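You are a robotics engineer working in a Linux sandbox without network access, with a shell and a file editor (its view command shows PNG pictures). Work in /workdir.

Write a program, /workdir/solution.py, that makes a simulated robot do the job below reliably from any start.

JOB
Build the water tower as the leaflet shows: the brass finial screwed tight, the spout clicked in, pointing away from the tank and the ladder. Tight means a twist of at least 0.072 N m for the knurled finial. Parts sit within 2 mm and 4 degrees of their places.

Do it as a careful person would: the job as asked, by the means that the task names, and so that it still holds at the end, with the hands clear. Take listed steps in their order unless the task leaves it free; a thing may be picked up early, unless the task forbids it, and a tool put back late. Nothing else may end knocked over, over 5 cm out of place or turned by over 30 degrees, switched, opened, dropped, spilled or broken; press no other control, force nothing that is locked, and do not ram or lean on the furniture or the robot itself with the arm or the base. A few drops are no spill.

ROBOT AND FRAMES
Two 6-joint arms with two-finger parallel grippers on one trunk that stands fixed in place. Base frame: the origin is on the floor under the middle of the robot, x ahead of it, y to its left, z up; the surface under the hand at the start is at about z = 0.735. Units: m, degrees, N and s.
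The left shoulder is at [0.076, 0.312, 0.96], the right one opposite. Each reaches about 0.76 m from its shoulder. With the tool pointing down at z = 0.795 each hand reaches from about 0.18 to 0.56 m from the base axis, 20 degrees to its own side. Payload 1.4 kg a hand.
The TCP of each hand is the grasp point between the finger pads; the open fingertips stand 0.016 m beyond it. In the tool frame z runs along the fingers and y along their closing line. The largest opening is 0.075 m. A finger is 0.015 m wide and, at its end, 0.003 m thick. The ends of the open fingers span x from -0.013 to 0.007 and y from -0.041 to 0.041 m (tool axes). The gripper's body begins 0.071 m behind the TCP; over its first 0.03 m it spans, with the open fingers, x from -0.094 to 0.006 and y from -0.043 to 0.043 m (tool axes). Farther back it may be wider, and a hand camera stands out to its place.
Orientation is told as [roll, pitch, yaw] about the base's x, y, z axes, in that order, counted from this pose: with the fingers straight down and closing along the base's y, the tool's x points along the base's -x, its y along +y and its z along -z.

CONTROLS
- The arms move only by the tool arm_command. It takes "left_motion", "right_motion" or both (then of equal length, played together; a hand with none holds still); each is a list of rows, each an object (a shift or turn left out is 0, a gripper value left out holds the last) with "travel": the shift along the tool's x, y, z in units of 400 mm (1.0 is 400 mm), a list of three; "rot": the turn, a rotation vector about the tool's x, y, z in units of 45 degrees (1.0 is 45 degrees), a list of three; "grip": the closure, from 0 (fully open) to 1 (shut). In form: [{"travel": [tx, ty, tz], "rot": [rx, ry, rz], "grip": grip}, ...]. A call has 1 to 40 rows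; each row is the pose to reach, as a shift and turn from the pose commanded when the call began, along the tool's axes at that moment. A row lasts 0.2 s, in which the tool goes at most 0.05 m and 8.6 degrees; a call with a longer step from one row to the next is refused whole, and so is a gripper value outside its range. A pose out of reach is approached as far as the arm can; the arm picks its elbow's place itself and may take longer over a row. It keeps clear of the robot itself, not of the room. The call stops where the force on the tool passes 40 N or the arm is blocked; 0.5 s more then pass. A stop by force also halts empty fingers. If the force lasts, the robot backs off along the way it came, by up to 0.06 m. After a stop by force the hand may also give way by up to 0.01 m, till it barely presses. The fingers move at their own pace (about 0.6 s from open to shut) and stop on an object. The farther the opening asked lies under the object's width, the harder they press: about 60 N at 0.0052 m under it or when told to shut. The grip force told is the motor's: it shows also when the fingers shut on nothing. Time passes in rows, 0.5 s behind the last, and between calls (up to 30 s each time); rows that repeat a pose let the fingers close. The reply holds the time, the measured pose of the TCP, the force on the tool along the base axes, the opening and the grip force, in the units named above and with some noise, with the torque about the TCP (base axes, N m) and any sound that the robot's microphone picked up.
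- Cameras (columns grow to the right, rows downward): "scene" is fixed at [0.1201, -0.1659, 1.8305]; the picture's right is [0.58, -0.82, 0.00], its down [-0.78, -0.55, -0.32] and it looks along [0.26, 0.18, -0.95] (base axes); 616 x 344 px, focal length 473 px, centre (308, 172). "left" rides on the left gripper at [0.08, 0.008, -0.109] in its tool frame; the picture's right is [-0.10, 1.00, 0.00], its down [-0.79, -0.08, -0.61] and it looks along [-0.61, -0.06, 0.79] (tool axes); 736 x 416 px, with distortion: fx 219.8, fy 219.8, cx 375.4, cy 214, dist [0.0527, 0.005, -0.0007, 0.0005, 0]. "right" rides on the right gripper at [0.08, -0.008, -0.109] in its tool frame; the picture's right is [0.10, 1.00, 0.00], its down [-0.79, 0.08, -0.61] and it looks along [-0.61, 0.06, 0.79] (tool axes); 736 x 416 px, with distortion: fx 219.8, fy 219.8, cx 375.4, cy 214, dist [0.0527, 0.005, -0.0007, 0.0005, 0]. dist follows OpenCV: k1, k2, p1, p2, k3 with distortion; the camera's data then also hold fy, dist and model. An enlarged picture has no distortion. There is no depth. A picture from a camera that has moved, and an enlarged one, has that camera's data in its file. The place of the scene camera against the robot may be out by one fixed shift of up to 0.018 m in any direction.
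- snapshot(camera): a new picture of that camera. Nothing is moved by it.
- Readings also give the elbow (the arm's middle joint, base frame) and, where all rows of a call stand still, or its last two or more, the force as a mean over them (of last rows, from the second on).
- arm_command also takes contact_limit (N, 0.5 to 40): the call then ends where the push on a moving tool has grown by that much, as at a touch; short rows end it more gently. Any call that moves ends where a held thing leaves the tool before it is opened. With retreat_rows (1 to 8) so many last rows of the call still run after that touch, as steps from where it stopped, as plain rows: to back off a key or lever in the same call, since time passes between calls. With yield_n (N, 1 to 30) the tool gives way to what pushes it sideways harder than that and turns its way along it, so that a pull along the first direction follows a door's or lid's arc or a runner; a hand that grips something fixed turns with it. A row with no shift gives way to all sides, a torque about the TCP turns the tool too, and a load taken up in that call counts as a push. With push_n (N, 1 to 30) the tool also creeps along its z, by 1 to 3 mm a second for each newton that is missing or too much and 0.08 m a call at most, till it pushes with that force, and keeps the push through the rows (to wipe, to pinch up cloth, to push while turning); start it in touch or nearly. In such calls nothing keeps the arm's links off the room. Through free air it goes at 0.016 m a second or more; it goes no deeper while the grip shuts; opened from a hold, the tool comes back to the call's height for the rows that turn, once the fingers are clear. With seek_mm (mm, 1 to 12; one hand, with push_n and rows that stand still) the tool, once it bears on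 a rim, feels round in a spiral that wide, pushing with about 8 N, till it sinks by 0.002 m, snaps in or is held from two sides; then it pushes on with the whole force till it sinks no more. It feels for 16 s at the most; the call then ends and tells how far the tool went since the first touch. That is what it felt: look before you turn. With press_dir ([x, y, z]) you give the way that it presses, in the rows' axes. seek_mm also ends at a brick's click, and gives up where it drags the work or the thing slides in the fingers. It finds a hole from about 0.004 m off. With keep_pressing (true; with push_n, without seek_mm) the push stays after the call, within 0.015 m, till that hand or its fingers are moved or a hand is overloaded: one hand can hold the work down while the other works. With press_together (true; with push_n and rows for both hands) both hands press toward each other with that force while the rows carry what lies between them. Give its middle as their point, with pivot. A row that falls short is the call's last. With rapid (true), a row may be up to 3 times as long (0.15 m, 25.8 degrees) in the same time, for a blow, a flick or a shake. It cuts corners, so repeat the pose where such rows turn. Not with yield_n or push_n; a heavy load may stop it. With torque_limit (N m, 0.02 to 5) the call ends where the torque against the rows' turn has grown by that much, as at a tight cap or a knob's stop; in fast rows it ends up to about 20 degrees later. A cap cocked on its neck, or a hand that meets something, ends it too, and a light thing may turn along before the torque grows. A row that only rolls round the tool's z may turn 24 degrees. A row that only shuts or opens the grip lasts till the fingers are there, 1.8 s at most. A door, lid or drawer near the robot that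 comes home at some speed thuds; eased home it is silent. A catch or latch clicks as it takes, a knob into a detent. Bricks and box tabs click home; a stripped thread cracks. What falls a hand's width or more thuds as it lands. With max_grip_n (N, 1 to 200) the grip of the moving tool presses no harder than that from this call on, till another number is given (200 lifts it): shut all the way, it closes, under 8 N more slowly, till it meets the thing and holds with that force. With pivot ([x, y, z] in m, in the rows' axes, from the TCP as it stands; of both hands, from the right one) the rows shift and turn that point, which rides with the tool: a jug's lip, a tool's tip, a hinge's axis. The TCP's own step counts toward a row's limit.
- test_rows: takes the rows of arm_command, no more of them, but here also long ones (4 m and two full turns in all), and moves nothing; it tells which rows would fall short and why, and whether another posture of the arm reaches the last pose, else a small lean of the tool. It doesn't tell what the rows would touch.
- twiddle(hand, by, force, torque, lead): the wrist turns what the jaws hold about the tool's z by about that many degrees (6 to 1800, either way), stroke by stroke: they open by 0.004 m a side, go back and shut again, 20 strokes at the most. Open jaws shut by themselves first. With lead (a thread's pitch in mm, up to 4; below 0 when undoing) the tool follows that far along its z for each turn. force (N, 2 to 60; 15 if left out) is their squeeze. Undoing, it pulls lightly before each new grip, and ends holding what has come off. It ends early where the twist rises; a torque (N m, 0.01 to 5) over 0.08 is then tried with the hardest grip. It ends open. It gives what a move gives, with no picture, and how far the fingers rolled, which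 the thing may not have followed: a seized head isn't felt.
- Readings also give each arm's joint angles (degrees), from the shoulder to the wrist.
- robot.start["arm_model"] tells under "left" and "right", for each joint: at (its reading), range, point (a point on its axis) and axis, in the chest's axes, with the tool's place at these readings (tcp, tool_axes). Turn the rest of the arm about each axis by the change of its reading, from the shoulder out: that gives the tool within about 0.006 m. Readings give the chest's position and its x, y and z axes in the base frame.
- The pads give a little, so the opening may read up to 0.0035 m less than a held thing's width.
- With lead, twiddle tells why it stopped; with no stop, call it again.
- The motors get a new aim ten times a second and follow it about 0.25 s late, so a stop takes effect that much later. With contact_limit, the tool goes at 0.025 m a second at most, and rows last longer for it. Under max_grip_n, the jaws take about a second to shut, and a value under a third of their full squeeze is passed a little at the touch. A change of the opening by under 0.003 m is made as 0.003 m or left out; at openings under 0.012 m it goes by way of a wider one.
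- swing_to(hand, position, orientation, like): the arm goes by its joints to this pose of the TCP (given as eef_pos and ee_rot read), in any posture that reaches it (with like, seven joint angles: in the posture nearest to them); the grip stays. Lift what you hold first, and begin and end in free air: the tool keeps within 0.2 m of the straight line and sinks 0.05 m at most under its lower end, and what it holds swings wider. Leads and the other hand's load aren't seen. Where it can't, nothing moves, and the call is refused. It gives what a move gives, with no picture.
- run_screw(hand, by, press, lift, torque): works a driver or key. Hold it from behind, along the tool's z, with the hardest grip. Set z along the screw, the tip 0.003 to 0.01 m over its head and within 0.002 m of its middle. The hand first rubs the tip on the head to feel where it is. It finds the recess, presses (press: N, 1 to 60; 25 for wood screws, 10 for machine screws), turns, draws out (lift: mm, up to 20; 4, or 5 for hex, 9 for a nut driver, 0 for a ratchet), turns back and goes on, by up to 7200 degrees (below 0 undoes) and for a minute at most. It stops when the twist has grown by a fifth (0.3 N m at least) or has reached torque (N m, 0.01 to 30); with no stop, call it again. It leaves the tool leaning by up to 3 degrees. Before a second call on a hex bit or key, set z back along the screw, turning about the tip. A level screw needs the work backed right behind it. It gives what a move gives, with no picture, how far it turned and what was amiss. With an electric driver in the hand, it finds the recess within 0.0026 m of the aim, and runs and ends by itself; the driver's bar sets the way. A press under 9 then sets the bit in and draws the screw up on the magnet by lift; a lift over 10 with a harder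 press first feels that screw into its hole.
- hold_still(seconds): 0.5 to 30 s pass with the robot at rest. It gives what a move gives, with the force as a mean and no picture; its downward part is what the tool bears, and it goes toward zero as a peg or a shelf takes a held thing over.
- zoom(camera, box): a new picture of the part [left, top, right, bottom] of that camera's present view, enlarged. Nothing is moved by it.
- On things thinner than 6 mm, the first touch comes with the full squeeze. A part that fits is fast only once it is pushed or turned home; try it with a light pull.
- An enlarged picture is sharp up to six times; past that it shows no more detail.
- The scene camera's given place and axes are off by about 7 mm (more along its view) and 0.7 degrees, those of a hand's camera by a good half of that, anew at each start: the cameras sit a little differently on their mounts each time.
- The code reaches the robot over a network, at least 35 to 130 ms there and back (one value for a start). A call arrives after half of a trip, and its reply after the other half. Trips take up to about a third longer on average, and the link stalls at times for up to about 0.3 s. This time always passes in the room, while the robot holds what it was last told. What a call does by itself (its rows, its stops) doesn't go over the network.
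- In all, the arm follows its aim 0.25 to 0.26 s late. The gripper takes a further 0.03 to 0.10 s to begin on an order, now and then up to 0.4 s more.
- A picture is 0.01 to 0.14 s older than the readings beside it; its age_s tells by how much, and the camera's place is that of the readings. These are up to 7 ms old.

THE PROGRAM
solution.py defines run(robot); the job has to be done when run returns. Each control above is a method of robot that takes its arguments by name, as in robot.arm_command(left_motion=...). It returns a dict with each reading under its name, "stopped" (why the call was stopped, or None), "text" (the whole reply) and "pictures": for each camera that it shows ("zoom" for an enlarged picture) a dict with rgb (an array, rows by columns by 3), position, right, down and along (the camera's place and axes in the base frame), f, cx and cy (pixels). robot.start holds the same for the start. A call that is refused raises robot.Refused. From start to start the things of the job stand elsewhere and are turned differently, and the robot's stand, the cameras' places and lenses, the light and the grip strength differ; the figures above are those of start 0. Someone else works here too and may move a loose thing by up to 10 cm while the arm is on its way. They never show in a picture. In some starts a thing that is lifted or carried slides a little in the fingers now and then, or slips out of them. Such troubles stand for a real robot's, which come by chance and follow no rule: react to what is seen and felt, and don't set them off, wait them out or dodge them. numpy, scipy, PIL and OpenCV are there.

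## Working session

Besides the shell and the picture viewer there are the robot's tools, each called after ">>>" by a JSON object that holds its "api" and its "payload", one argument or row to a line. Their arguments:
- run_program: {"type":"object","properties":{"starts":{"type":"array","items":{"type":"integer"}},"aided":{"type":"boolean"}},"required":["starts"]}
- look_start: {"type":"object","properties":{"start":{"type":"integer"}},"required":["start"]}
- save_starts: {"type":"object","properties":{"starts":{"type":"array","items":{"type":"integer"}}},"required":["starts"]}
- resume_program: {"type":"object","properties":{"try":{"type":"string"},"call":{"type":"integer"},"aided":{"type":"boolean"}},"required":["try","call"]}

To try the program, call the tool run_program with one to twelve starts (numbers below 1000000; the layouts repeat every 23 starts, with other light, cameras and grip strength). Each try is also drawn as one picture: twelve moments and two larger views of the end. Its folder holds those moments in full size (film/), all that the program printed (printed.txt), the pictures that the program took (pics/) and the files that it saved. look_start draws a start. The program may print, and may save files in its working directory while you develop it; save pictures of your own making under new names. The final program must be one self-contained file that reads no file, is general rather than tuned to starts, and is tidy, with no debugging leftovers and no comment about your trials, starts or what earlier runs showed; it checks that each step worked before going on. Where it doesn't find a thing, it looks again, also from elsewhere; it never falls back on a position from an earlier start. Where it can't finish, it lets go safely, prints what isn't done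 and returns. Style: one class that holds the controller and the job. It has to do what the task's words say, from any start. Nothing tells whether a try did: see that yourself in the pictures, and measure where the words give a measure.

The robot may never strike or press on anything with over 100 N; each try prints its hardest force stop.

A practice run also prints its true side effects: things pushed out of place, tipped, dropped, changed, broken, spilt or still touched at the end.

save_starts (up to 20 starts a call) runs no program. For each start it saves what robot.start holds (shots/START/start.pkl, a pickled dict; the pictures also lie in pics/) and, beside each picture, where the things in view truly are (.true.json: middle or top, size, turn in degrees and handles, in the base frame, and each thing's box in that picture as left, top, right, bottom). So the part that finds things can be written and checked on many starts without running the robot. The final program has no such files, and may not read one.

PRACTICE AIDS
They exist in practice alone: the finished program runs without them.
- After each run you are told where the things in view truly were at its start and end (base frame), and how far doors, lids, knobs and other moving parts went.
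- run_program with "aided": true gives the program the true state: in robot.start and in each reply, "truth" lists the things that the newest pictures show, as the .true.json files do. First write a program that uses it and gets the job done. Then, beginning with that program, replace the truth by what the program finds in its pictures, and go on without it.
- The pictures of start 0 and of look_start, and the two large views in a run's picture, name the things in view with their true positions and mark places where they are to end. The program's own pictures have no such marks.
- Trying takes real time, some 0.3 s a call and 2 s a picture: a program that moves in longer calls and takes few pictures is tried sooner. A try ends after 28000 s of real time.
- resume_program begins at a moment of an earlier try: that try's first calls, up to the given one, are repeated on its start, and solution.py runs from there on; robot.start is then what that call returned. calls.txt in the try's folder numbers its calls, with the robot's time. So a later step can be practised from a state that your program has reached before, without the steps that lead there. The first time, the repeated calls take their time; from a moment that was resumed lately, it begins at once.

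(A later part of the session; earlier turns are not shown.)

```bash
cd /workdir && cat src/h2_look.py src/h3_plan.py
```

```text
    # ------------------------------------------------------------ looking

    def picture(self, hand, points=None):
        """A picture from the hand's camera: all of its view, or enlarged round these points."""
        if points is None:
            return lens(self.robot.snapshot(camera=hand.name)["pictures"][hand.name])
        optics = hand.optics
        pixels = project(optics, carry(inv(self.tool(hand) @ hand.mount), points)).clip(0, optics.size)
        half = optics.size / 2 * np.clip(((np.ptp(pixels, axis=0) + 16) / optics.size).max(), 1 / 5, 0.8)
        centre = np.clip((pixels.min(0) + pixels.max(0)) / 2, half, optics.size - half)
        box = [float(edge) for edge in np.r_[centre - half, centre + half]]
        return lens(self.robot.zoom(camera=hand.name, box=box)["pictures"]["zoom"])

    @staticmethod
    def hand_things(tool, width, margin):
        return [(FINGERS[s], tool @ shift(y=s * width / 2), margin) for s in (-1, 1)] + [(PALM, tool, 4 * MM)]

    def blockers(self, without=(), margin=1 * MM):
        """What may hide things from a camera, apart from the base and the parts named."""
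        things = [(LEAFLET, BOARD_FRAME, 2 * MM)]
        poses = {id(part): part.pose for part in self.parts}
        for hand in self.hands.values():
            things += self.hand_things(self.tool(hand), hand.width, margin)
            poses.update({id(hand.part): self.held_pose(hand)} if hand.part else {})
        for part in without:
            poses[id(part)] = None
        return things + [(part.kind.body, poses[id(part)], margin) for part in self.parts if poses[id(part)] is not None]

    def fit_mount(self, hand):
        """Measures where the camera sits on the hand by the open fingers."""
        fingers = [(FINGERS[s], shift(y=s * hand.width / 2)) for s in (-1, 1)]
        close = self.picture(hand, carry(self.tool(hand), [(0, s * 0.055, z) for s in (-1, 1) for z in (0.03, -0.02)]))
        views = [(view, hand.mount) for view in (self.picture(hand), close)]
        found = fit(views, fingers, hand.mount[:3, 3], spread(4, 0.3))
        if found.share > 0.6:
            hand.mount = inv(found.motion) @ hand.mount
        return found.share > 0.6

    def landmarks(self, bodies, parts):
        """These fixed shapes and fitted parts as things to fit, and what may hide them."""
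        return [(body, BOARD_FRAME) for body in bodies] + [(p.kind.body, p.pose) for p in parts], self.blockers(parts)

    def look(self, hand, focus=None, wide=True):
        """Takes pictures and corrects the hand's pose by the tower, the holders and the board in them."""
        views = ([self.picture(hand)] if wide else []) + ([] if focus is None else [self.picture(hand, focus)])
        eye = self.tool(hand) @ hand.mount
        rates = flaw_rates(hand.links, hand.flaws, self.stand, hand.q, hand.mount)[1][0]
        cov = rates @ hand.doubt @ rates.T + spread(0.8, 0.15)
        marks, blockers = self.landmarks((BASE, FITTINGS, BOARD), [part for part in self.parts if part.fitted])
        found = fit([(view, eye) for view in views], marks, eye[:3, 3], cov, blockers, tries=20)
        if found.share > 0.6 and found.count > 30:
            seen = inv(found.motion) @ eye
            if wide:
                hand.sightings.append((hand.q, seen, np.linalg.inv(found.info + np.linalg.inv(spread(40, 8)))))
                hand.flaws, hand.doubt = calibrate(hand.links, hand.flaws, self.stand, hand.mount, hand.sightings)
            hand.drift, hand.sure = np.eye(4), True
            hand.drift = seen @ inv(self.tool(hand) @ hand.mount)
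        eye = self.tool(hand) @ hand.mount
        if wide and hand.tint is None:
            hand.tint = board_tint(views[0], eye)
        return [(view, eye) for view in views]

    def register(self, hand, focus, at_tower):
        """Takes a close picture and places the hand by the tower or the holders in it.

        Gives the picture with its camera's pose, and the doubt left about the hand, as a step about the tool.
        """
        view, eye, centre = self.picture(hand, focus), self.tool(hand) @ hand.mount, self.tool(hand)[:3, 3]
        marks, blockers = self.landmarks([BASE if at_tower else FITTINGS], [p for p in self.parts if p.fitted and at_tower])
        about = lever(centre - focus.mean(0))
        cov = about @ spread(0.9, (0.25, 0.25, 0.45)) @ about.T
        found = fit([(view, eye)], marks, centre, cov, blockers)
        if found.share < 0.55 or found.count < 25:
            return (view, eye), cov
        hand.drift, hand.sure = inv(found.motion) @ hand.drift, True
        return (view, self.tool(hand) @ hand.mount), found.cov

    def refit(self, part, views, cov, guess=None):
        """Corrects a resting part's pose from these pictures, and tells whether it is there."""
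        guess = part.pose if guess is None else guess
        found = fit_part(views, part.kind, guess, cov, self.blockers([part]) + FIXTURES)
        if found.share > 0.55 and found.count > 20:
            part.pose = least_spun(part.kind, found.pose, guess)
        return found.share > 0.55 and found.count > 20

    def take_best(self, part, fits):
        best = max((found for found in fits if found.count > 40), key=lambda found: found.score, default=None)
        if best and best.share > 0.65:
            part.pose = settled(part.kind, best.pose)

    def identify(self, hand, part, view, eye):
        """Looks closer at the seat, if the part was last there, and at each patch of its colour in the picture."""
        known, seat = self.blockers([part], 3 * MM) + [(BASE, BOARD_FRAME, 2 * MM)], self.seat_of(part)
        if part.last_pose is not None and np.linalg.norm((part.last_pose - seat)[:2, 3]) < 8 * MM:
            guesses = [seat] + [shift(*seat[:2, 3], z) @ pose(part.last_pose[:3, :3]) for z in part.mouths if z < 0.15]
            close = self.picture(hand, self.around(part, seat))
            self.take_best(part, [fit_part([(close, eye)], part.kind, frame, spread(1.5, (2, 2, 4)),
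                                           self.blockers([part]) + FIXTURES) for frame in guesses])
        known += [(FITTINGS, BOARD_FRAME, 2 * MM)]
        size = np.linalg.norm(np.ptp(part.kind.body.corners, axis=0))
        for spot, _ in sorted(colour_spots(view, eye, hand.tint, part.kind, known), key=lambda s: s[1])[:3]:
            if part.pose is None:
                close = self.picture(hand, spot + 0.8 * size * np.vstack([np.eye(3), -np.eye(3)]))
                fits = [fit_part([(close, eye)], part.kind, frame, spread((3, 3, 1), (1.5, 1.5, 6)), known, 3)
                        for frame, _ in likely_poses(close, eye, hand.tint, part.kind, spot, known)]
                self.take_best(part, [found for found in fits if not sunk_in_base(part.kind, found.pose)])

    def search(self, parts):
        """Looks from one place after another until these parts are found."""
        near = next((part.last_pose[:2, 3] / MM for part in parts if part.last_pose is not None), None)
        vantages = VANTAGES if near is None else sorted(VANTAGES, key=lambda v: np.linalg.norm(v[1] - near))
        for name, point, turn, tilt in vantages:
            missing = [part for part in parts if part.pose is None]
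            if not missing:
                break
            hand = self.hands[name]
            self.face(hand, np.r_[point, 0] * MM, turn, tilt, 0.28, 0.13)
            (view, eye), = self.look(hand)
            for part in sorted(missing, key=lambda p: -len(p.kind.skin)):
                self.identify(hand, part, view, eye)

    def survey(self):
        """Calibrates each camera and arm against the board, then finds the loose parts."""
        for hand in self.hands.values():
            self.set_jaws(hand, WIDEST)
        for hand in self.hands.values():
            side, mounted = (1 if hand.name == "left" else -1), False
            for point, turn, tilt in (((-20, 60), 0, 15), ((0, 30), -45, 25), ((0, 110), 45, 10), ((0, 0), 15, 40)):
                self.face(hand, np.array([point[0], side * point[1], 0]) * MM, side * turn, tilt, 0.33, 0.215)
                mounted = mounted or self.fit_mount(hand)
                self.look(hand, BASE.corners[:8])
            if not mounted or len(hand.sightings) < 3 or hand.tint is None:
                raise RuntimeError(f"the {hand.name} camera does not find the board")
        self.search(self.parts)
    # ------------------------------------------------------------ planning grasps

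    def stations(self, part, relays):
        """Where the part may be taken from or put: its seat first, then its present place, then free places."""
        def station(frame, rise, cost=0.0, mouths=()):
            return SimpleNamespace(pose=frame, rise=rise, cost=cost, mouths=mouths, seat=False)
        seat = station(self.seat_of(part), part.mouths[0] - part.seat[2, 3] + 9 * MM, 0.0, part.mouths)
        seat.seat = True
        out = [seat, station(part.pose, 16 * MM)]
        if not relays:
            return out
        points = self.obstacles(None, part)[0]
        for rest in part.kind.rests:
            upright = rest[2, 2] > 0.9
            if upright and part.kind.name == "spout":
                out += [station(shift(*np.multiply(SPOUT_HOLDER, MM)) @ spin(EZ, yaw), 16 * MM, 0.0, [6 * MM])
                        for yaw in (0, 90, 180, 270)]
            elif upright or part.pose[2, 2] < 0.7 or part.kind.name == "spout":
                yaws = range(0, 360 // part.kind.symmetry, 15) if upright else range(0, 360, 30)
                out += [station(frame, 16 * MM, 0.012 / free) for frame, free in free_places(points, part.kind, rest, yaws)]
        return out

    def seat_of(self, part):
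        if part.kind.name == "spout":
            deck = self.named("deck")
            return deck.pose @ inv(deck.seat) @ part.seat
        return part.seat

    def started(self, part):
        """Whether the part is already on the rod or in the mouth of its seat."""
        hand = self.holder(part)
        frame = self.held_pose(hand) if hand else part.pose
        error = gap(frame, least_spun(part.kind, self.seat_of(part), frame))
        return (on_rod(frame) if on_rod(part.seat) else np.linalg.norm(error[:2]) < 3 * MM
                and frame[2, 3] < part.mouths[0] + 1 * MM and np.linalg.norm(error[3:]) < 12 * DEG)

    def named(self, name):
        return next(part for part in self.parts if part.kind.name == name)

    def station_cost(self, hand, part, station, tool, width, obstacles, slack):
        """The cost of working at a station with this tool pose, by how close hand and joints come to their limits."""
        raised = shift(z=station.rise) @ tool
        free = [tool, backed_off(tool, 15 * MM), backed_off(tool, HOVER)]
        loaded = between(tool, raised, 22 * MM) + [backed_off(raised, standoff(station))]
        q = self.joints(hand, free + loaded)
        room = joint_room(hand.links, q).min()
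        if room < 1 + 3 * slack:
            return np.inf
        # How close the fingers may come to the board and the table has been weighed with the grasp.
        points, walls = obstacles[0], [w + (0, 0, 0, 6 * MM) for w in obstacles[1][:2]] + obstacles[1][2:]
        around = np.vstack([points, carry(station.pose, part.kind.skin)]), walls
        least, clear = (0.2 + slack) * MM, 1.0
        for gap_ in itertools.chain(self.clearances(hand, hand_solid(opening_for(width)), q[:3], around),
                                    self.clearances(hand, hand_solid(width), q[3:], (points, walls))):
            clear = min(clear, gap_)
            if clear < least:
                return np.inf
        return 1.5 * np.exp(-room / 8) + 2 * np.exp(-clear / (1.5 * MM))

    def plan(self, part, relays=False):
        """The next place to take the part from or put it, on the cheapest chain of grasps that ends in its seat."""
        part_kind, hands = part.kind, list(self.hands.values())
        holder, started = self.holder(part), self.started(part)
        tools, widths, costs = part_kind.grasps, part_kind.widths, part_kind.costs
        if holder:
            tools, widths, costs = np.vstack([tools, [inv(holder.hold)]]), np.r_[widths, holder.span], np.r_[costs, 0]
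        stations, obstacles = self.stations(part, relays), self.obstacles(None, part)
        nodes = grasp_nodes(stations, part_kind.twins, tools, widths)
        count = len(nodes.grasp)
        place, grasp, frames = (np.concatenate([column] * 2) for column in (nodes.place, nodes.grasp, nodes.tools))
        mode = grasp + len(tools) * (np.arange(2 * count) >= count)
        room = np.concatenate([joint_room(hand.links, self.joints(hand, nodes.tools)) for hand in hands])
        cost = np.tile(nodes.cost, 2) + 1.5 * np.exp(-room / 8)
        held = len(tools) * (1 + hands.index(holder)) - 1 if holder else -1
        keep = (room > 1) & ~((place == 1) & bool(holder)) & ((grasp < len(part_kind.grasps)) | (mode == held))
        place, grasp, mode, frames, cost = (column[keep] for column in (place, grasp, mode, frames, cost))
        checked = np.zeros(len(cost), bool)
        while True:
            chain_, total = cheapest_chain(place, mode, cost, np.tile(costs, 2) + REGRASP_COST, len(stations), held)
            if not relays and not started and total > 2 * REGRASP_COST + 1:
                return self.plan(part, relays=True)
            if not chain_:
                raise RuntimeError(f"no way to grasp the {part_kind.name}")
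            if checked[chain_].all():
                n = chain_[0]
                return hands[mode[n] // len(tools)], stations[place[n]], frames[n], widths[grasp[n]]
            for n in chain_:
                if not checked[n]:
                    checked[n] = True
                    cost[n] += self.station_cost(hands[mode[n] // len(tools)], part, stations[place[n]], frames[n],
                                                 widths[grasp[n]], obstacles, 0.0 if mode[n] == held else 1.0)
```

```bash
cd /workdir && cat src/h4_handle.py
```

```text
    # ------------------------------------------------------------ taking and putting

    @staticmethod
    def around(part, frame, *more):
        """Points that a close picture of the part at this pose should take in."""
        corners = carry(frame, part.kind.box.corners)
        return np.vstack([corners + 8 * MM * sign * axis for sign in (-1, 1) for axis in np.eye(3)] + list(more))

    def find_again(self, hand, part):
        """Finds a part that is not where it was expected, first from where the hand is."""
        part.last_pose, part.pose = part.pose, None
        (view, eye), = self.look(hand)
        self.identify(hand, part, view, eye)
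        self.find(part)

    def find(self, part):
        self.search([part])
        if part.pose is None:
            raise RuntimeError(f"the {part.kind.name} is not to be seen")
        self.judge(part)

    def judge(self, part):
        """Notes whether the part is seated; the finial and the spout are judged by the twist and the click instead."""
        error = gap(part.pose, least_spun(part.kind, self.seat_of(part), part.pose))
        seated = np.linalg.norm(error[:3]) < 1.8 * MM and np.linalg.norm(error[3:]) < 3 * DEG
        part.fitted = seated and part.kind.name not in ("finial", "spout")

    def trim(self, hand, tool, within):
        """Corrects the aim until the tool itself, which trails it, is at this pose."""
        for gain in (0.9, 0.7, 0.6, 0.6):
            error = gap(self.tool(hand), tool)
            if np.linalg.norm(error[:3] * (1, 1, 0.7)) < within and np.linalg.norm(error[3:]) < 0.8 * DEG:
                break
            self.glide(hand, [nudge(self.aimed(hand), gain * error)], 3 * MM)

    def approach(self, hand, part, tool, width):
        """The opening that passes the part and its neighbours best, and how far off the fingers are clear of it."""
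        own, others = carry(part.pose, part.kind.skin), self.obstacles(hand, part)[0]
        way = [backed_off(tool, distance) for distance in np.linspace(0, HOVER, 4)]

        def risk(opening):
            solid = hand_solid(opening)
            return sum(np.exp(-min(point_clearance(solid, t, points) for t in way) / (2 * MM)) for points in (own, others))

        hover = HOVER
        while (hover < 75 * MM and point_clearance(hand_solid(0), backed_off(tool, hover), own) < 10 * MM
               and joint_room(hand.links, self.joints(hand, backed_off(tool, hover + 10 * MM)))[0] > 3):
            hover += 10 * MM
        return min((opening_for(width + extra * MM) for extra in (0, 4, 8, 13)), key=risk), hover

    def pick(self, hand, part, station, tool, width):
        """Takes the part; gives up, to plan anew, if it proves to be elsewhere."""
        grasp, planned = inv(part.pose) @ tool, part.pose
        self.park(self.other(hand))
        opening, hover = self.approach(hand, part, tool, width)
        self.set_jaws(hand, opening)
        self.go(hand, backed_off(tool, hover))
        guess, doubt = at_rest(part.kind, part.pose)
        if not self.refit(part, self.look(hand, self.around(part, part.pose))[-1:], doubt, guess):
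            return self.find_again(hand, part)
        moved_by = gap(planned, part.pose)
        if np.linalg.norm(moved_by[:3]) > 4 * MM or np.linalg.norm(moved_by[3:]) > 5 * DEG:
            return
        tool = part.pose @ grasp
        self.trim(hand, backed_off(tool, hover - 4 * MM), 2 * MM)
        self.glide(hand, [backed_off(tool, 15 * MM)], 7 * MM)
        self.glide(hand, [shift(z=1 * MM) @ tool], 4 * MM)
        views = self.look(hand, self.around(part, part.pose), wide=False)
        if not self.refit(part, views, spread((0.8, 0.8, 0.4), (0.3, 0.3, 1.5))):
            self.glide(hand, [backed_off(tool, hover)])
            return self.find_again(hand, part)
        self.trim(hand, part.pose @ grasp, 0.9 * MM)
        tool = self.tool(hand)
        self.set_jaws(hand, 0.0)
        if not width - 3.5 * MM < hand.width < width + 2 * MM:
            self.set_jaws(hand, opening)
            self.glide(hand, [backed_off(tool, hover)])
            return self.find_again(hand, part)
        # The pads square and centre the part; only its place along them depends on where the tool came to rest.
        hand.part, hand.span = part, width
        hand.hold = nudge(inv(grasp), gap(inv(grasp), inv(tool) @ part.pose) * (1, 0, 1, 0, 1, 0))
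        if not self.started(part):
            raised = shift(z=station.rise) @ self.aimed(hand)
            self.glide(hand, [raised], 4 * MM)
            self.check_hold(hand, self.look(hand, self.around(part, self.held_pose(hand)), wide=False)[-1])
            self.glide(hand, [backed_off(raised, standoff(station))])

    def check_hold(self, hand, view, always=False):
        """Sees in the hand's own picture whether the part has slid in the fingers; gives the doubt that is left."""
        part, tool = hand.part, self.tool(hand)
        axes = np.kron(np.eye(2), tool[:3, :3])
        found = fit([view], [(part.kind.body, self.held_pose(hand))], tool[:3, 3], spread((3, 0.4, 3), (0.3, 6, 0.3), tool[:3, :3]),
                    self.blockers([part]) + FIXTURES, 320, 8)
        if found.share < 0.55 or found.count < 15:
            return spread((1.5, 0.3, 1.5), (0.02, 3, 0.02), tool[:3, :3])
        sliding = axes @ np.diag([1, 1, 1, 0, 1, 0]) @ axes.T
        step = sliding @ found.step
        doubt = 2 * sliding @ found.cov @ sliding + spread(0.25, (0.02, 0.6, 0.02), tool[:3, :3])
        if always or step @ np.linalg.solve(doubt, step) > 16:
            hand.hold = inv(tool) @ nudge(tool, step) @ hand.hold
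        return doubt

    def watch(self, worker, frames, at_tower):
        """Posts the free hand's camera beside the work, where the arms leave room for it."""
        hand = self.other(worker)
        for end in itertools.islice(self.posts(worker, frames), 0, 15, 3):
            way = self.route(hand, end)
            if way:
                self.set_jaws(hand, WIDEST)
                self.travel(hand, way)
                self.look(hand)
                if at_tower:
                    self.register(hand, BASE.corners, at_tower)
                if hand.sure:
                    return
        self.park(hand)

    def measure(self, hand, target, at_tower):
        """Measures the held part against its target with the hand's own camera and the one that watches."""
        part, watcher = hand.part, self.other(hand)
        focus = self.around(part, self.held_pose(hand), carry(target, part.kind.box.corners * (1.5, 1.5, 0)) - 22 * MM * EZ)
        view, hand_doubt = self.register(hand, focus, at_tower)
        hand_doubt = block_diag(hand_doubt[:3, :3], np.zeros((3, 3)))
        doubt = hand_doubt + self.check_hold(hand, view, always=not watcher.parked)
        if not watcher.parked:
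            view, _ = self.register(watcher, focus, at_tower)
            frame, centre = self.held_pose(hand), pose(None, self.tool(hand)[:3, 3])
            found = fit([view], [(part.kind.body, frame)], centre[:3, 3], doubt,
                        self.blockers([part]) + FIXTURES, 320, 6)
            if found.share > 0.5 and found.count > 20:
                hand.drift = nudge(centre, hand_doubt @ np.linalg.solve(doubt, found.step)) @ inv(centre) @ hand.drift
                hand.hold = inv(self.tool(hand)) @ found.motion @ frame

    def steer(self, hand, target, at_tower):
        """Brings the held part to the target pose by sight."""
        for _ in range(3):
            self.measure(hand, target, at_tower)
            target = least_spun(hand.part.kind, target, self.held_pose(hand))
            error = gap(self.held_pose(hand), target)
            self.trim(hand, target @ inv(hand.hold), 0.55 * MM)
            if np.linalg.norm(error[:3]) < 2.5 * MM and np.linalg.norm(error[3:]) < 1.5 * DEG:
                break
        return target

    def lower(self, hand, height, step=1.5 * MM):
        """Aims the held part's foot straight down, or up, at this height, and tells how far above that it stays."""
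        aim = self.aimed(hand)
        self.glide(hand, [shift(z=height - (aim @ hand.hold)[2, 3]) @ aim], step)
        return self.held_pose(hand)[2, 3] - height

    def has_sunk(self, hand, mouth):
        """Whether the held part's foot, aimed well below the mouth, has gone through it and not slid in the fingers."""
        part, hold, height = hand.part, hand.hold, self.held_pose(hand)[2, 3]
        if height > mouth - 3 * MM:
            return False
        self.glide(hand, [self.tool(hand)])
        tool = self.tool(hand)
        self.check_hold(hand, (self.picture(hand, self.around(part, tool @ hold)), tool @ hand.mount))
        return height + (tool @ (hand.hold - hold))[2, 3] < mouth - 3 * MM

    def bear(self, hand, path, step=1.2 * MM):
        """Moves the held part through (pose, force) pairs, aiming past each as far as the joints give to that force."""
        frames, forces = (np.array(column, float) for column in zip(*path))
        q = self.joints(hand, frames @ inv(hand.hold))
        tools, points, axes = forward(hand.links, q)
        levers = np.cross(axes, (tools @ hand.hold)[:, None, :3, 3] - points)
        self.glide(hand, self.tools(hand, q + np.einsum("njk,nk->nj", levers, forces) / STIFFNESS), step)

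    def slide_down(self, hand, target, height):
        """Threads the held part down the rod in short stages, easing it where it catches; gives the target as spun."""
        level = min((ROD_TOP + 6) * MM, self.held_pose(hand)[2, 3] + 3 * MM)
        for attempt in range(7):
            self.lower(hand, level, 3 * MM)
            aside = self.rng.normal(0, 0.7 * MM, 2) * (attempt > 2)
            self.steer(hand, shift(*aside, level - target[2, 3]) @ target, True)
            target = least_spun(hand.part.kind, target, self.held_pose(hand))
            while level > height:
                stage, before = (4.5 if level > (ROD_TOP - 20) * MM else 9) * MM, self.held_pose(hand)[2, 3]
                level = max(level - stage, height)
                if self.lower(hand, level, 3 * MM) > 3.5 * MM and before - self.held_pose(hand)[2, 3] < 0.45 * stage:
                    break
            else:
                return target
            level = self.held_pose(hand)[2, 3] + 7 * MM
        raise RuntimeError(f"the {hand.part.kind.name} does not slide down the rod")

    def leans(self, hand, target, most):
        """The foot's four corners, nearest to the wrist first, each with how far the part can lean toward it."""
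        corners = carry(pose(target[:3, :3]), list(itertools.product((1, -1), (1, -1), (0,))))
        stem = [moved(p, hand.hold) for p in hand.part.kind.body.pieces if p.corners[:, 2].min() > 11 * MM]
        solid, obstacles, options = hand_solid(hand.width, stem), self.obstacles(hand), most * np.array([1, 0.75, 0.5])
        for corner in corners[np.argsort(corners @ self.tool(hand)[:3, 2])]:
            q = self.joints(hand, [tipped(target, corner, lean, 0.5, 4) @ inv(hand.hold) for lean in options])
            fine = [lean for lean, end in zip(options, q) if joint_room(hand.links, end[None])[0] > 1
                    and next(self.clearances(hand, solid, end[None], obstacles)) > 0]
            yield corner, fine[0] if fine else 0.35 * most

    def slide_in(self, hand, rim, corner, lean, back, push=0.6, side=2.5, press=3.2):
        """Leans a square foot, slides its lowest corner into that corner of the socket, and rights it."""
        down = -press * EZ
        self.bear(hand, [(tipped(rim, corner, lean, -back, 3), 0 * EZ), (tipped(rim, corner, lean, -back, 0), down),
                         (tipped(rim, corner, lean, -back / 2, 0), down + side * corner),
                         (tipped(rim, corner, lean, push, -0.7), down + side * corner),
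                         (tipped(rim, corner, lean / 2, push / 2, -2), down + side / 2 * corner),
                         (tipped(rim, corner, 0, 0, -4), down)])

    def plug_in(self, hand, target, mouth, at_tower):
        """Works a square foot into its socket, by one corner after another."""
        rim = shift(z=mouth - target[2, 3]) @ target
        corners = list(self.leans(hand, target, 1.2 if on_rod(target) else 4.0))
        for corner, lean in (corners + corners[:2]) * 2:
            self.lower(hand, mouth + 5 * MM, 4 * MM)
            self.steer(hand, shift(z=5 * MM) @ rim, at_tower)
            self.slide_in(hand, rim, corner, lean, 1.0 if on_rod(target) else 2.4)
            if self.snapped(hand.part) or self.has_sunk(hand, mouth):
                return
        raise RuntimeError(f"the {hand.part.kind.name} does not go into its socket")

    def onto_pins(self, hand, target, mouth):
        """Lowers the deck over the legs' pins, stirring it where it bears on them."""
        rim = shift(z=mouth - target[2, 3]) @ target
        for radius, twist in ((0, 0), (1, 1.5), (1.5, 3), (2, 4)):
            self.lower(hand, mouth + 5 * MM, 4 * MM)
            self.steer(hand, shift(z=5 * MM) @ rim, True)
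            stir = [shift(radius * MM * np.cos(t), radius * MM * np.sin(t), -3.5 * MM) @ rim @ spin(EZ, twist * np.sin(2 * t))
                    for t in np.linspace(0, 2 * np.pi, 13) if radius]
            path = [shift(z=-3 * MM) @ rim] + stir + [shift(z=-8 * MM) @ rim]
            self.glide(hand, [frame @ inv(hand.hold) for frame in path], 1.2 * MM)
            if self.has_sunk(hand, mouth):
                return
        raise RuntimeError("the deck does not go onto the legs")

    def enter(self, hand, station, target):
        """Brings the held part through each mouth on the way to its place; gives the pose that it is to be left in."""
        name = hand.part.kind.name
        if name == "finial":
            return self.start_thread(hand)
        if on_rod(target):
            target = self.slide_down(hand, target, (target[2, 3] if len(station.mouths) == 1 else station.mouths[1]) + 5 * MM)
        if name == "deck":
            self.onto_pins(hand, target, station.mouths[-1])
        elif name not in ("tank", "roof"):
            self.plug_in(hand, target, station.mouths[-1], station.seat)
        if name == "spout" and station.seat:
            self.click_home(hand, target)
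        return target

    def put(self, hand, part, station, tool):
        """Carries the held part to the station and sets it down; gives up, to plan anew, if it has slid on the way."""
        target, hold = tool @ hand.hold, hand.hold
        self.go(hand, backed_off(shift(z=station.rise) @ tool, standoff(station)))
        self.check_hold(hand, self.look(hand, self.around(part, self.held_pose(hand)))[-1])
        slid, self.clicked = gap(hold, hand.hold), False
        if np.linalg.norm(slid[:3]) < 4 * MM and np.linalg.norm(slid[3:]) < 5 * DEG:
            self.set_down(hand, part, station, target)

    def set_down(self, hand, part, station, target):
        """Works the held part into its place at the station, lets go and looks at it."""
        if len(station.mouths):
            self.watch(hand, [shift(z=station.mouths[0] + 3 * MM - target[2, 3]) @ target, target], station.seat)
        if not self.started(part):
            self.glide(hand, [shift(z=station.rise) @ target @ inv(hand.hold)])
        if len(station.mouths):
            target = self.enter(hand, station, target)
        else:
            self.lower(hand, target[2, 3] + 4 * MM, 4 * MM)
            self.steer(hand, shift(z=3 * MM) @ target, False)
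        self.lower(hand, target[2, 3] - 1.5 * MM)
        self.release(hand, target)
        if not part.fitted:
            self.inspect(hand, part, station.seat)

    def release(self, hand, frame):
        hand.part.fitted = self.snapped(hand.part)
        hand.part.pose, hand.part, tool = frame, None, self.tool(hand)
        self.set_jaws(hand, opening_for(hand.span))
        self.glide(hand, [backed_off(tool, 15 * MM)], 5 * MM)
        self.glide(hand, [backed_off(tool, HOVER)])

    def inspect(self, hand, part, at_tower):
        """Sees where the part has come to rest, and whether that is its seat."""
        focus = self.around(part, part.pose, carry(part.pose, part.kind.box.corners * (1.5, 1.5, 0)) - 22 * MM * EZ)
        views = [self.register(h, focus, at_tower)[0] for h in self.hands.values() if not h.parked]
        choices = [views] + [[view] for view in views if len(views) > 1]
        if any(self.refit(part, some, spread((1.5, 1.5, 3), (2, 2, 3))) for some in choices):
            self.judge(part)
        else:
            self.find_again(hand, part)
```

```bash
cd /workdir && cat src/h5_fasten.py src/h6_job.py; cat drv.py debug.py build.py
```

```text
    # ------------------------------------------------------------ screwing and clicking

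    def free_turn(self, hand, tool, width, obstacles):
        """Tool poses along the longest clockwise stroke about the rod that the arm can make from this one."""
        tools = np.array([spin(EZ, -degrees) @ tool for degrees in np.arange(0, STROKE, 3.9)])
        q = self.joints(hand, tools)
        fine = (joint_room(hand.links, q) > 5) & (np.abs(np.diff(q, axis=0, prepend=q[:1])).max(1) < 9 * DEG)
        q = q[:np.argmin(np.r_[fine, False])]
        rooms = self.clearances(hand, hand_solid(width), q, obstacles) if len(q) else ()
        return tools[:len(list(itertools.takewhile(lambda room: room > 0, rooms)))]

    def start_thread(self, hand):
        """Sets the finial on the rod's tip and gives it its first turn."""
        part = hand.part
        for attempt in range(8):
            aside = self.rng.normal(0, 0.5 * MM, 2) * (attempt > 1)
            self.lower(hand, (ROD_TOP + 4) * MM)
            target = self.steer(hand, shift(*aside, (ROD_TOP + 3) * MM), True)
            self.lower(hand, (THREAD_START - 3) * MM)
            self.measure(hand, target, True)
            foot = self.held_pose(hand)[:3, 3] / MM
            if foot[2] < THREAD_START + 1 and np.linalg.norm(foot[:2]) < 1.5:
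                stroke = self.free_turn(hand, self.aimed(hand), hand.width, self.obstacles(hand, part))
                if len(stroke) > 1:
                    self.glide(hand, stroke[1:16])
                return shift(z=THREAD_START * MM)
        raise RuntimeError("the finial does not go onto the rod")

    def plan_stroke(self, part):
        """The hand that can turn the finial farthest in one stroke, and its poses for a finial at height zero."""
        obstacles, found = self.obstacles(None, part), []
        for hand, tilt, azimuth in itertools.product(self.hands.values(), (30, 40, 50), range(-10, 130, 10)):
            grasp = shift(z=9 * MM) @ leaning(azimuth, tilt) @ shift(1 * MM, 0, -11.5 * MM)
            tools = self.free_turn(hand, part.pose @ inv(pose(part.pose[:3, :3])) @ grasp, opening_for(17 * MM), obstacles)
            if len(tools) > 12:
                room = joint_room(hand.links, self.joints(hand, tools)).min()
                found.append((len(tools) + min(room, 20) / 3 - tilt / 10, hand, grasp, len(tools)))
        if not found:
            raise RuntimeError("no room to turn the finial")
        _, hand, grasp, count = max(found, key=lambda row: row[0])
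        return hand, np.array([spin(EZ, -3.9 * k) @ grasp for k in range(count)])

    def see_finial(self, hand, part):
        """The finial's height on the rod."""
        roof = self.named("roof")
        view, _ = self.register(hand, self.around(part, part.pose, self.around(roof, roof.pose)), True)
        if not self.refit(part, [view], spread((0.7, 0.7, 1.5), (1, 1, 0.1))) or not on_rod(part.pose):
            raise RuntimeError("the finial is not seen on the rod")
        return part.pose[2, 3]

    def stroke(self, hand, tools, squeeze):
        """Grips the finial, turns it along these poses and goes back; gives the turn made before the twist rose."""
        self.trim(hand, tools[0], 0.7 * MM)
        self.set_jaws(hand, 0.0, squeeze)
        if abs(hand.width - 14.5 * MM) > 2 * MM:
            raise RuntimeError("the fingers miss the finial")
        stopped = self.glide(hand, shift(z=-1.2 * MM) @ tools[1:], torque_limit=TWIST)["stopped"]
        row = np.argmin([np.linalg.norm(gap(self.tool(hand), tool)[3:]) for tool in tools])
        self.set_jaws(hand, opening_for(17 * MM))
        self.glide(hand, tools[row::-1])
        return 3.9 * row if stopped else None

    def screw(self, part):
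        """Turns the finial down the rod, stroke by stroke, until it is home and resists the twist asked for."""
        hand, tools = self.plan_stroke(part)
        hand.span = 17 * MM
        self.park(self.other(hand))
        self.set_jaws(hand, opening_for(hand.span))
        self.go(hand, backed_off(shift(z=part.pose[2, 3]) @ tools[0], HOVER))
        self.look(hand, BASE.corners)
        self.glide(hand, [shift(z=self.see_finial(hand, part)) @ tools[0]], 5 * MM)
        heights, tight = [], 0
        while tight < 2:
            heights.append(self.see_finial(hand, part))
            idle = sum(height < heights[-1] + 0.3 * MM for height in heights)
            if idle > 9:
                raise RuntimeError("the finial does not come tight")
            turn = self.stroke(hand, shift(z=heights[-1]) @ tools, 30.0 if idle < 5 else 60.0)
            tight += turn is not None and heights[-1] < part.seat[2, 3] + 1 * MM
        part.pose, part.fitted = shift(z=heights[-1]), True
        self.glide(hand, [backed_off(self.tool(hand), HOVER)])

    def snapped(self, part):
        """Whether this is the spout, and it has been heard to click into its pocket."""
        return self.clicked and part.kind.name == "spout" and self.held_pose(self.holder(part))[2, 3] > 50 * MM

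    def click_home(self, hand, target):
        """Presses the spout into its pocket, harder and harder, until it clicks."""
        self.set_jaws(hand, 0.0, 60.0)
        for force in range(6, 44, 4):
            if self.clicked:
                break
            self.bear(hand, [(target, -force * EZ)], 1.5 * MM)
        self.bear(hand, [(target, 0 * EZ)], 3 * MM)
    # ------------------------------------------------------------ the job

    def advance(self, part):
        """Makes the next move that brings the part nearer to its seat."""
        hand = self.holder(part)
        if part.pose is None:
            self.find(part)
        elif hand and self.started(part):
            target = least_spun(part.kind, self.seat_of(part), self.held_pose(hand))
            self.set_down(hand, part, self.stations(part, False)[0], target)
        elif part.kind.name == "finial" and self.started(part):
            self.screw(part)
        else:
            hand, station, tool, width = self.plan(part)
            if hand.part:
                self.put(hand, part, station, tool)
            else:
                self.pick(hand, part, station, tool, width)

    def recover(self, part, again):
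        """After a setback, eases the hands off the work and finds out where the part is."""
        for hand in self.hands.values():
            if hand.part and self.snapped(part):
                self.release(hand, self.seat_of(part))
            elif hand.part and hand.width < hand.span - min(4 * MM, 0.7 * hand.span):
                part.pose, hand.part = self.held_pose(hand), None
                self.set_jaws(hand, opening_for(hand.span))
                self.glide(hand, [backed_off(self.tool(hand), 20 * MM)])
                self.find_again(hand, part)
            elif hand.part and again and self.started(part) and self.held_pose(hand)[2, 3] < part.mouths[0] - 3 * MM:
                self.release(hand, self.held_pose(hand))
                self.inspect(hand, part, True)
            elif hand.part:
                self.glide(hand, [shift(z=(3 if self.started(part) else 12) * MM) @ self.tool(hand)], 4 * MM)
            elif hand.grip == 1:
                self.set_jaws(hand, opening_for(hand.span))
                self.glide(hand, [backed_off(self.tool(hand), HOVER)], 5 * MM)

    def install(self, part):
        """Takes the part to its seat, however many grasps and new beginnings that takes."""
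        setbacks = 0
        for _ in range(30):
            try:
                if setbacks:
                    self.recover(part, setbacks > 1)
                if not part.fitted:
                    self.advance(part)
                setbacks = 0
            except self.troubles as trouble:
                setbacks += 1
                print(f"Setback: {trouble}")
            if part.fitted:
                return
        raise RuntimeError(f"the {part.kind.name} could not be fitted")

    def let_go(self, hand):
        """Leaves a held part in its seat if it has got that far, else back where it was taken from."""
        if not self.started(hand.part):
            tool = hand.part.pose @ inv(hand.hold)
            self.go(hand, backed_off(shift(z=16 * MM) @ tool, 35 * MM))
            self.glide(hand, [shift(z=16 * MM) @ tool, tool], 4 * MM)
        self.release(hand, self.held_pose(hand))

    def clear_hands(self):
        """Brings both hands back to rest, empty."""
        for hand in list(self.hands.values()) * 2:
            try:
                if hand.part:
                    self.let_go(hand)
                self.park(hand)
            except self.troubles as trouble:
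                print(f"Setback: {trouble}")

    def build(self):
        """The whole job, in the leaflet's order."""
        try:
            self.survey()
            for part in self.parts:
                self.install(part)
        except self.troubles as trouble:
            print(f"Giving up: {trouble}")
        self.clear_hands()
        missing = [part.kind.name for part in self.parts if not part.fitted]
        print("Not done: " + ", ".join(missing) if missing else "The water tower is built.")


def run(robot):
    TowerBuilder(robot).build()
import sys; sys.path.insert(0,'/workdir')
from debug import *
def run(robot): drive(robot)
from dev import *
import dev, traceback
from offline import desc, true_pose
LOG=[]
class Tap:
    "records the robot's calls"
    def __init__(s,robot): s.r=robot; s.start=robot.start; s.Refused=robot.Refused; s.n=0; s.last=robot.start; s.pics=0
    def __getattr__(s,name):
        def call(**kw):
            r=getattr(s.r,name)(**kw); s.n+=1
            if name in('snapshot','zoom'): s.pics+=1
            else: s.last=r
            if r.get('truth'): s.truth=r['truth']
            for l in r['text'].split('\n'):
                if any(w in l.lower() for w in('sound','click','thud','crack','hear','out of reach')): print('   SOUND',s.n,l[:200])
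            return r
        return call
_fit=dev.fit
CUR=SimpleNamespace(b=None,k=0,f=None)
def say(*a):
    CUR.f.write(f'[{CUR.b.robot.n}] '+' '.join(str(x) for x in a)+'\n'); CUR.f.flush()
def tapfit(views,things,centre,cov,blockers=(),*a,**kw):
    f=_fit(views,things,centre,cov,blockers,*a,**kw)
    if CUR.b is not None:
        who=[fr.name for fr in traceback.extract_stack()[:-1] if fr.name!='fit_part' and not fr.name.startswith('<')][-1]
        say('  fit',who,f'{f.share:.2f}/{f.count}',(f.step/U6).round(1),'sd',(np.sqrt(np.diag(f.cov))/U6).round(1))
        if who not in('look','identify') or (who=='look')==(f.share<0.65):
          for v,e in views:
            im=draw(v,e,[(b,f.motion@p) for b,p in things],blockers)
            cv2.putText(im,f'{f.share:.2f}',(3,34),0,0.5,(0,255,255),1)
            CUR.k+=1; cv2.imwrite(f'fits/{CUR.b.robot.n:04d}_{CUR.k:03d}_{who}.jpg',im,[1,88])
    return f
dev.fit=tapfit
def ps(T): return f"({T[0,3]*1000:.1f},{T[1,3]*1000:.1f},{T[2,3]*1000:.1f};t{angle(T[:3,2],EZ):.1f},y{heading(T[:3,0]):.1f})"
class Dbg(TowerBuilder):
    def __init__(s,robot):
        os.makedirs('fits',exist_ok=True); os.makedirs('states',exist_ok=True); CUR.f=open('log.txt','w')
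        if 'arm_model' in robot.start and robot.start['clock']==0 or not os.path.exists('/workdir/resume.pkl'):
            super().__init__(Tap(robot))
        else:
            s.__dict__.update(pickle.load(open('/workdir/resume.pkl','rb'))); s.robot=Tap(robot); s.robot.n=s.calls
            for p in s.parts:
                p.kind=KINDS[p.kind]
            s.__dict__.setdefault('clicked',False); s.troubles=(RuntimeError,ValueError,cv2.error,robot.Refused); s.__dict__.setdefault('berth',0.025); s.setbacks=0
            for p in s.parts: p.__dict__.setdefault('last_pose',None)
            for h in s.hands.values(): h.__dict__.setdefault('sure',True)
        CUR.b=s
    def save(s,tag):
        d={k:v for k,v in s.__dict__.items() if k not in('robot','troubles')}; d['calls']=s.robot.n
        for p in s.parts: p.kind=p.kind.name
        pickle.dump(d,open(f'states/{s.robot.n:04d}_{tag}.pkl','wb'))
        for p in s.parts: p.kind=KINDS[p.kind]
    def play(s,hand,aims,**kw):
        who=[fr.name for fr in traceback.extract_stack()[:-1] if fr.name not in('glide','play') and not fr.name.startswith('<')][-1]
        try: return super().play(hand,aims,**kw)
        finally:
            LOG.append((hand.name,backward(hand.links,hand.aim[None])[0],hand.q,hand.force,hand.torque))
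            say(who,hand.name[0],f'n{len(aims)} lag',(gap(hand.aim,hand.read)/U6).round(1),'F',hand.force,f'w{hand.width*1000:.1f}',('part '+ps(s.held_pose(hand))) if hand.part else 'tcp '+str((s.tool(hand)[:3,3]/MM).round(1)))
    def plan(s,part,relays=False):
        t=time.time(); r=super().plan(part,relays)
        if not relays: say('PLAN',part.kind.name,r[0].name,'put' if r[0].part else 'take',desc(r[2]),ps(r[1].pose),f'w{r[3]*1000:.0f} {time.time()-t:.1f}s')
        return r
    def report(s,tag):
        print(tag,'calls',s.robot.n,'pics',s.robot.pics,'clock',s.robot.last['clock'],'O',(-s.stand[:3,3]).round(3))
        print(' '.join(f'{p.kind.name}'+('*' if p.fitted else '')+('?' if p.pose is None else ps(p.pose)) for p in s.parts))
    def advance(s,part):
        s.save(part.kind.name); s.moves=getattr(s,'moves',0)+1
        try: super().advance(part)
        except RuntimeError as e:
            say('SETBACK',part.kind.name,e,[f.name for f in traceback.extract_tb(e.__traceback__)][1:]); print(f'[{s.robot.n}]',part.kind.name,end=' ')
            s.setbacks=getattr(s,'setbacks',0)+1
            if s.setbacks>LIMIT[0]: raise KeyError('too many setbacks: '+str(e))
            raise
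    def slide_in(s,*a,**k): s.tries=getattr(s,'tries',0)+1; return super().slide_in(*a,**k)
    def install(s,part):
        s.tries=s.moves=0; n=s.robot.n
        try: super().install(part)
        finally: s.__dict__.setdefault('story',[]).append(f'{part.kind.name}:{s.moves}m/{s.tries}t@{s.robot.n}')
    def stroke(s,hand,tools,squeeze):
        r=super().stroke(hand,tools,squeeze); say('STROKE',f'z{s.named("finial").pose[2,3]/MM:.2f}',len(tools),squeeze,r); return r
LIMIT=[5]
def drive(robot,cls=None,upto=11):
    b=(cls or Dbg)(robot)
    try:
        if not hasattr(b,'calls'): b.survey()
        for p in b.parts[:upto]:
            if not p.fitted: b.install(p)
        b.save('built')
        b.clear_hands()
    except Exception: traceback.print_exc(limit=-3,file=sys.stdout)
    b.save('end'); print(*getattr(b,'story',[])); b.report('end')
import glob,os
def source():
    out=''
    for f in sorted(glob.glob('/workdir/src/*.py')):
        t=open(f).read().strip('\n')+'\n'
        out+=('' if not out else '\n' if t.startswith(' ') or '00_head' in last else '\n\n')+t; last=f
    return out
if __name__=='__main__': open('/workdir/solution.py','w').write(source())
```

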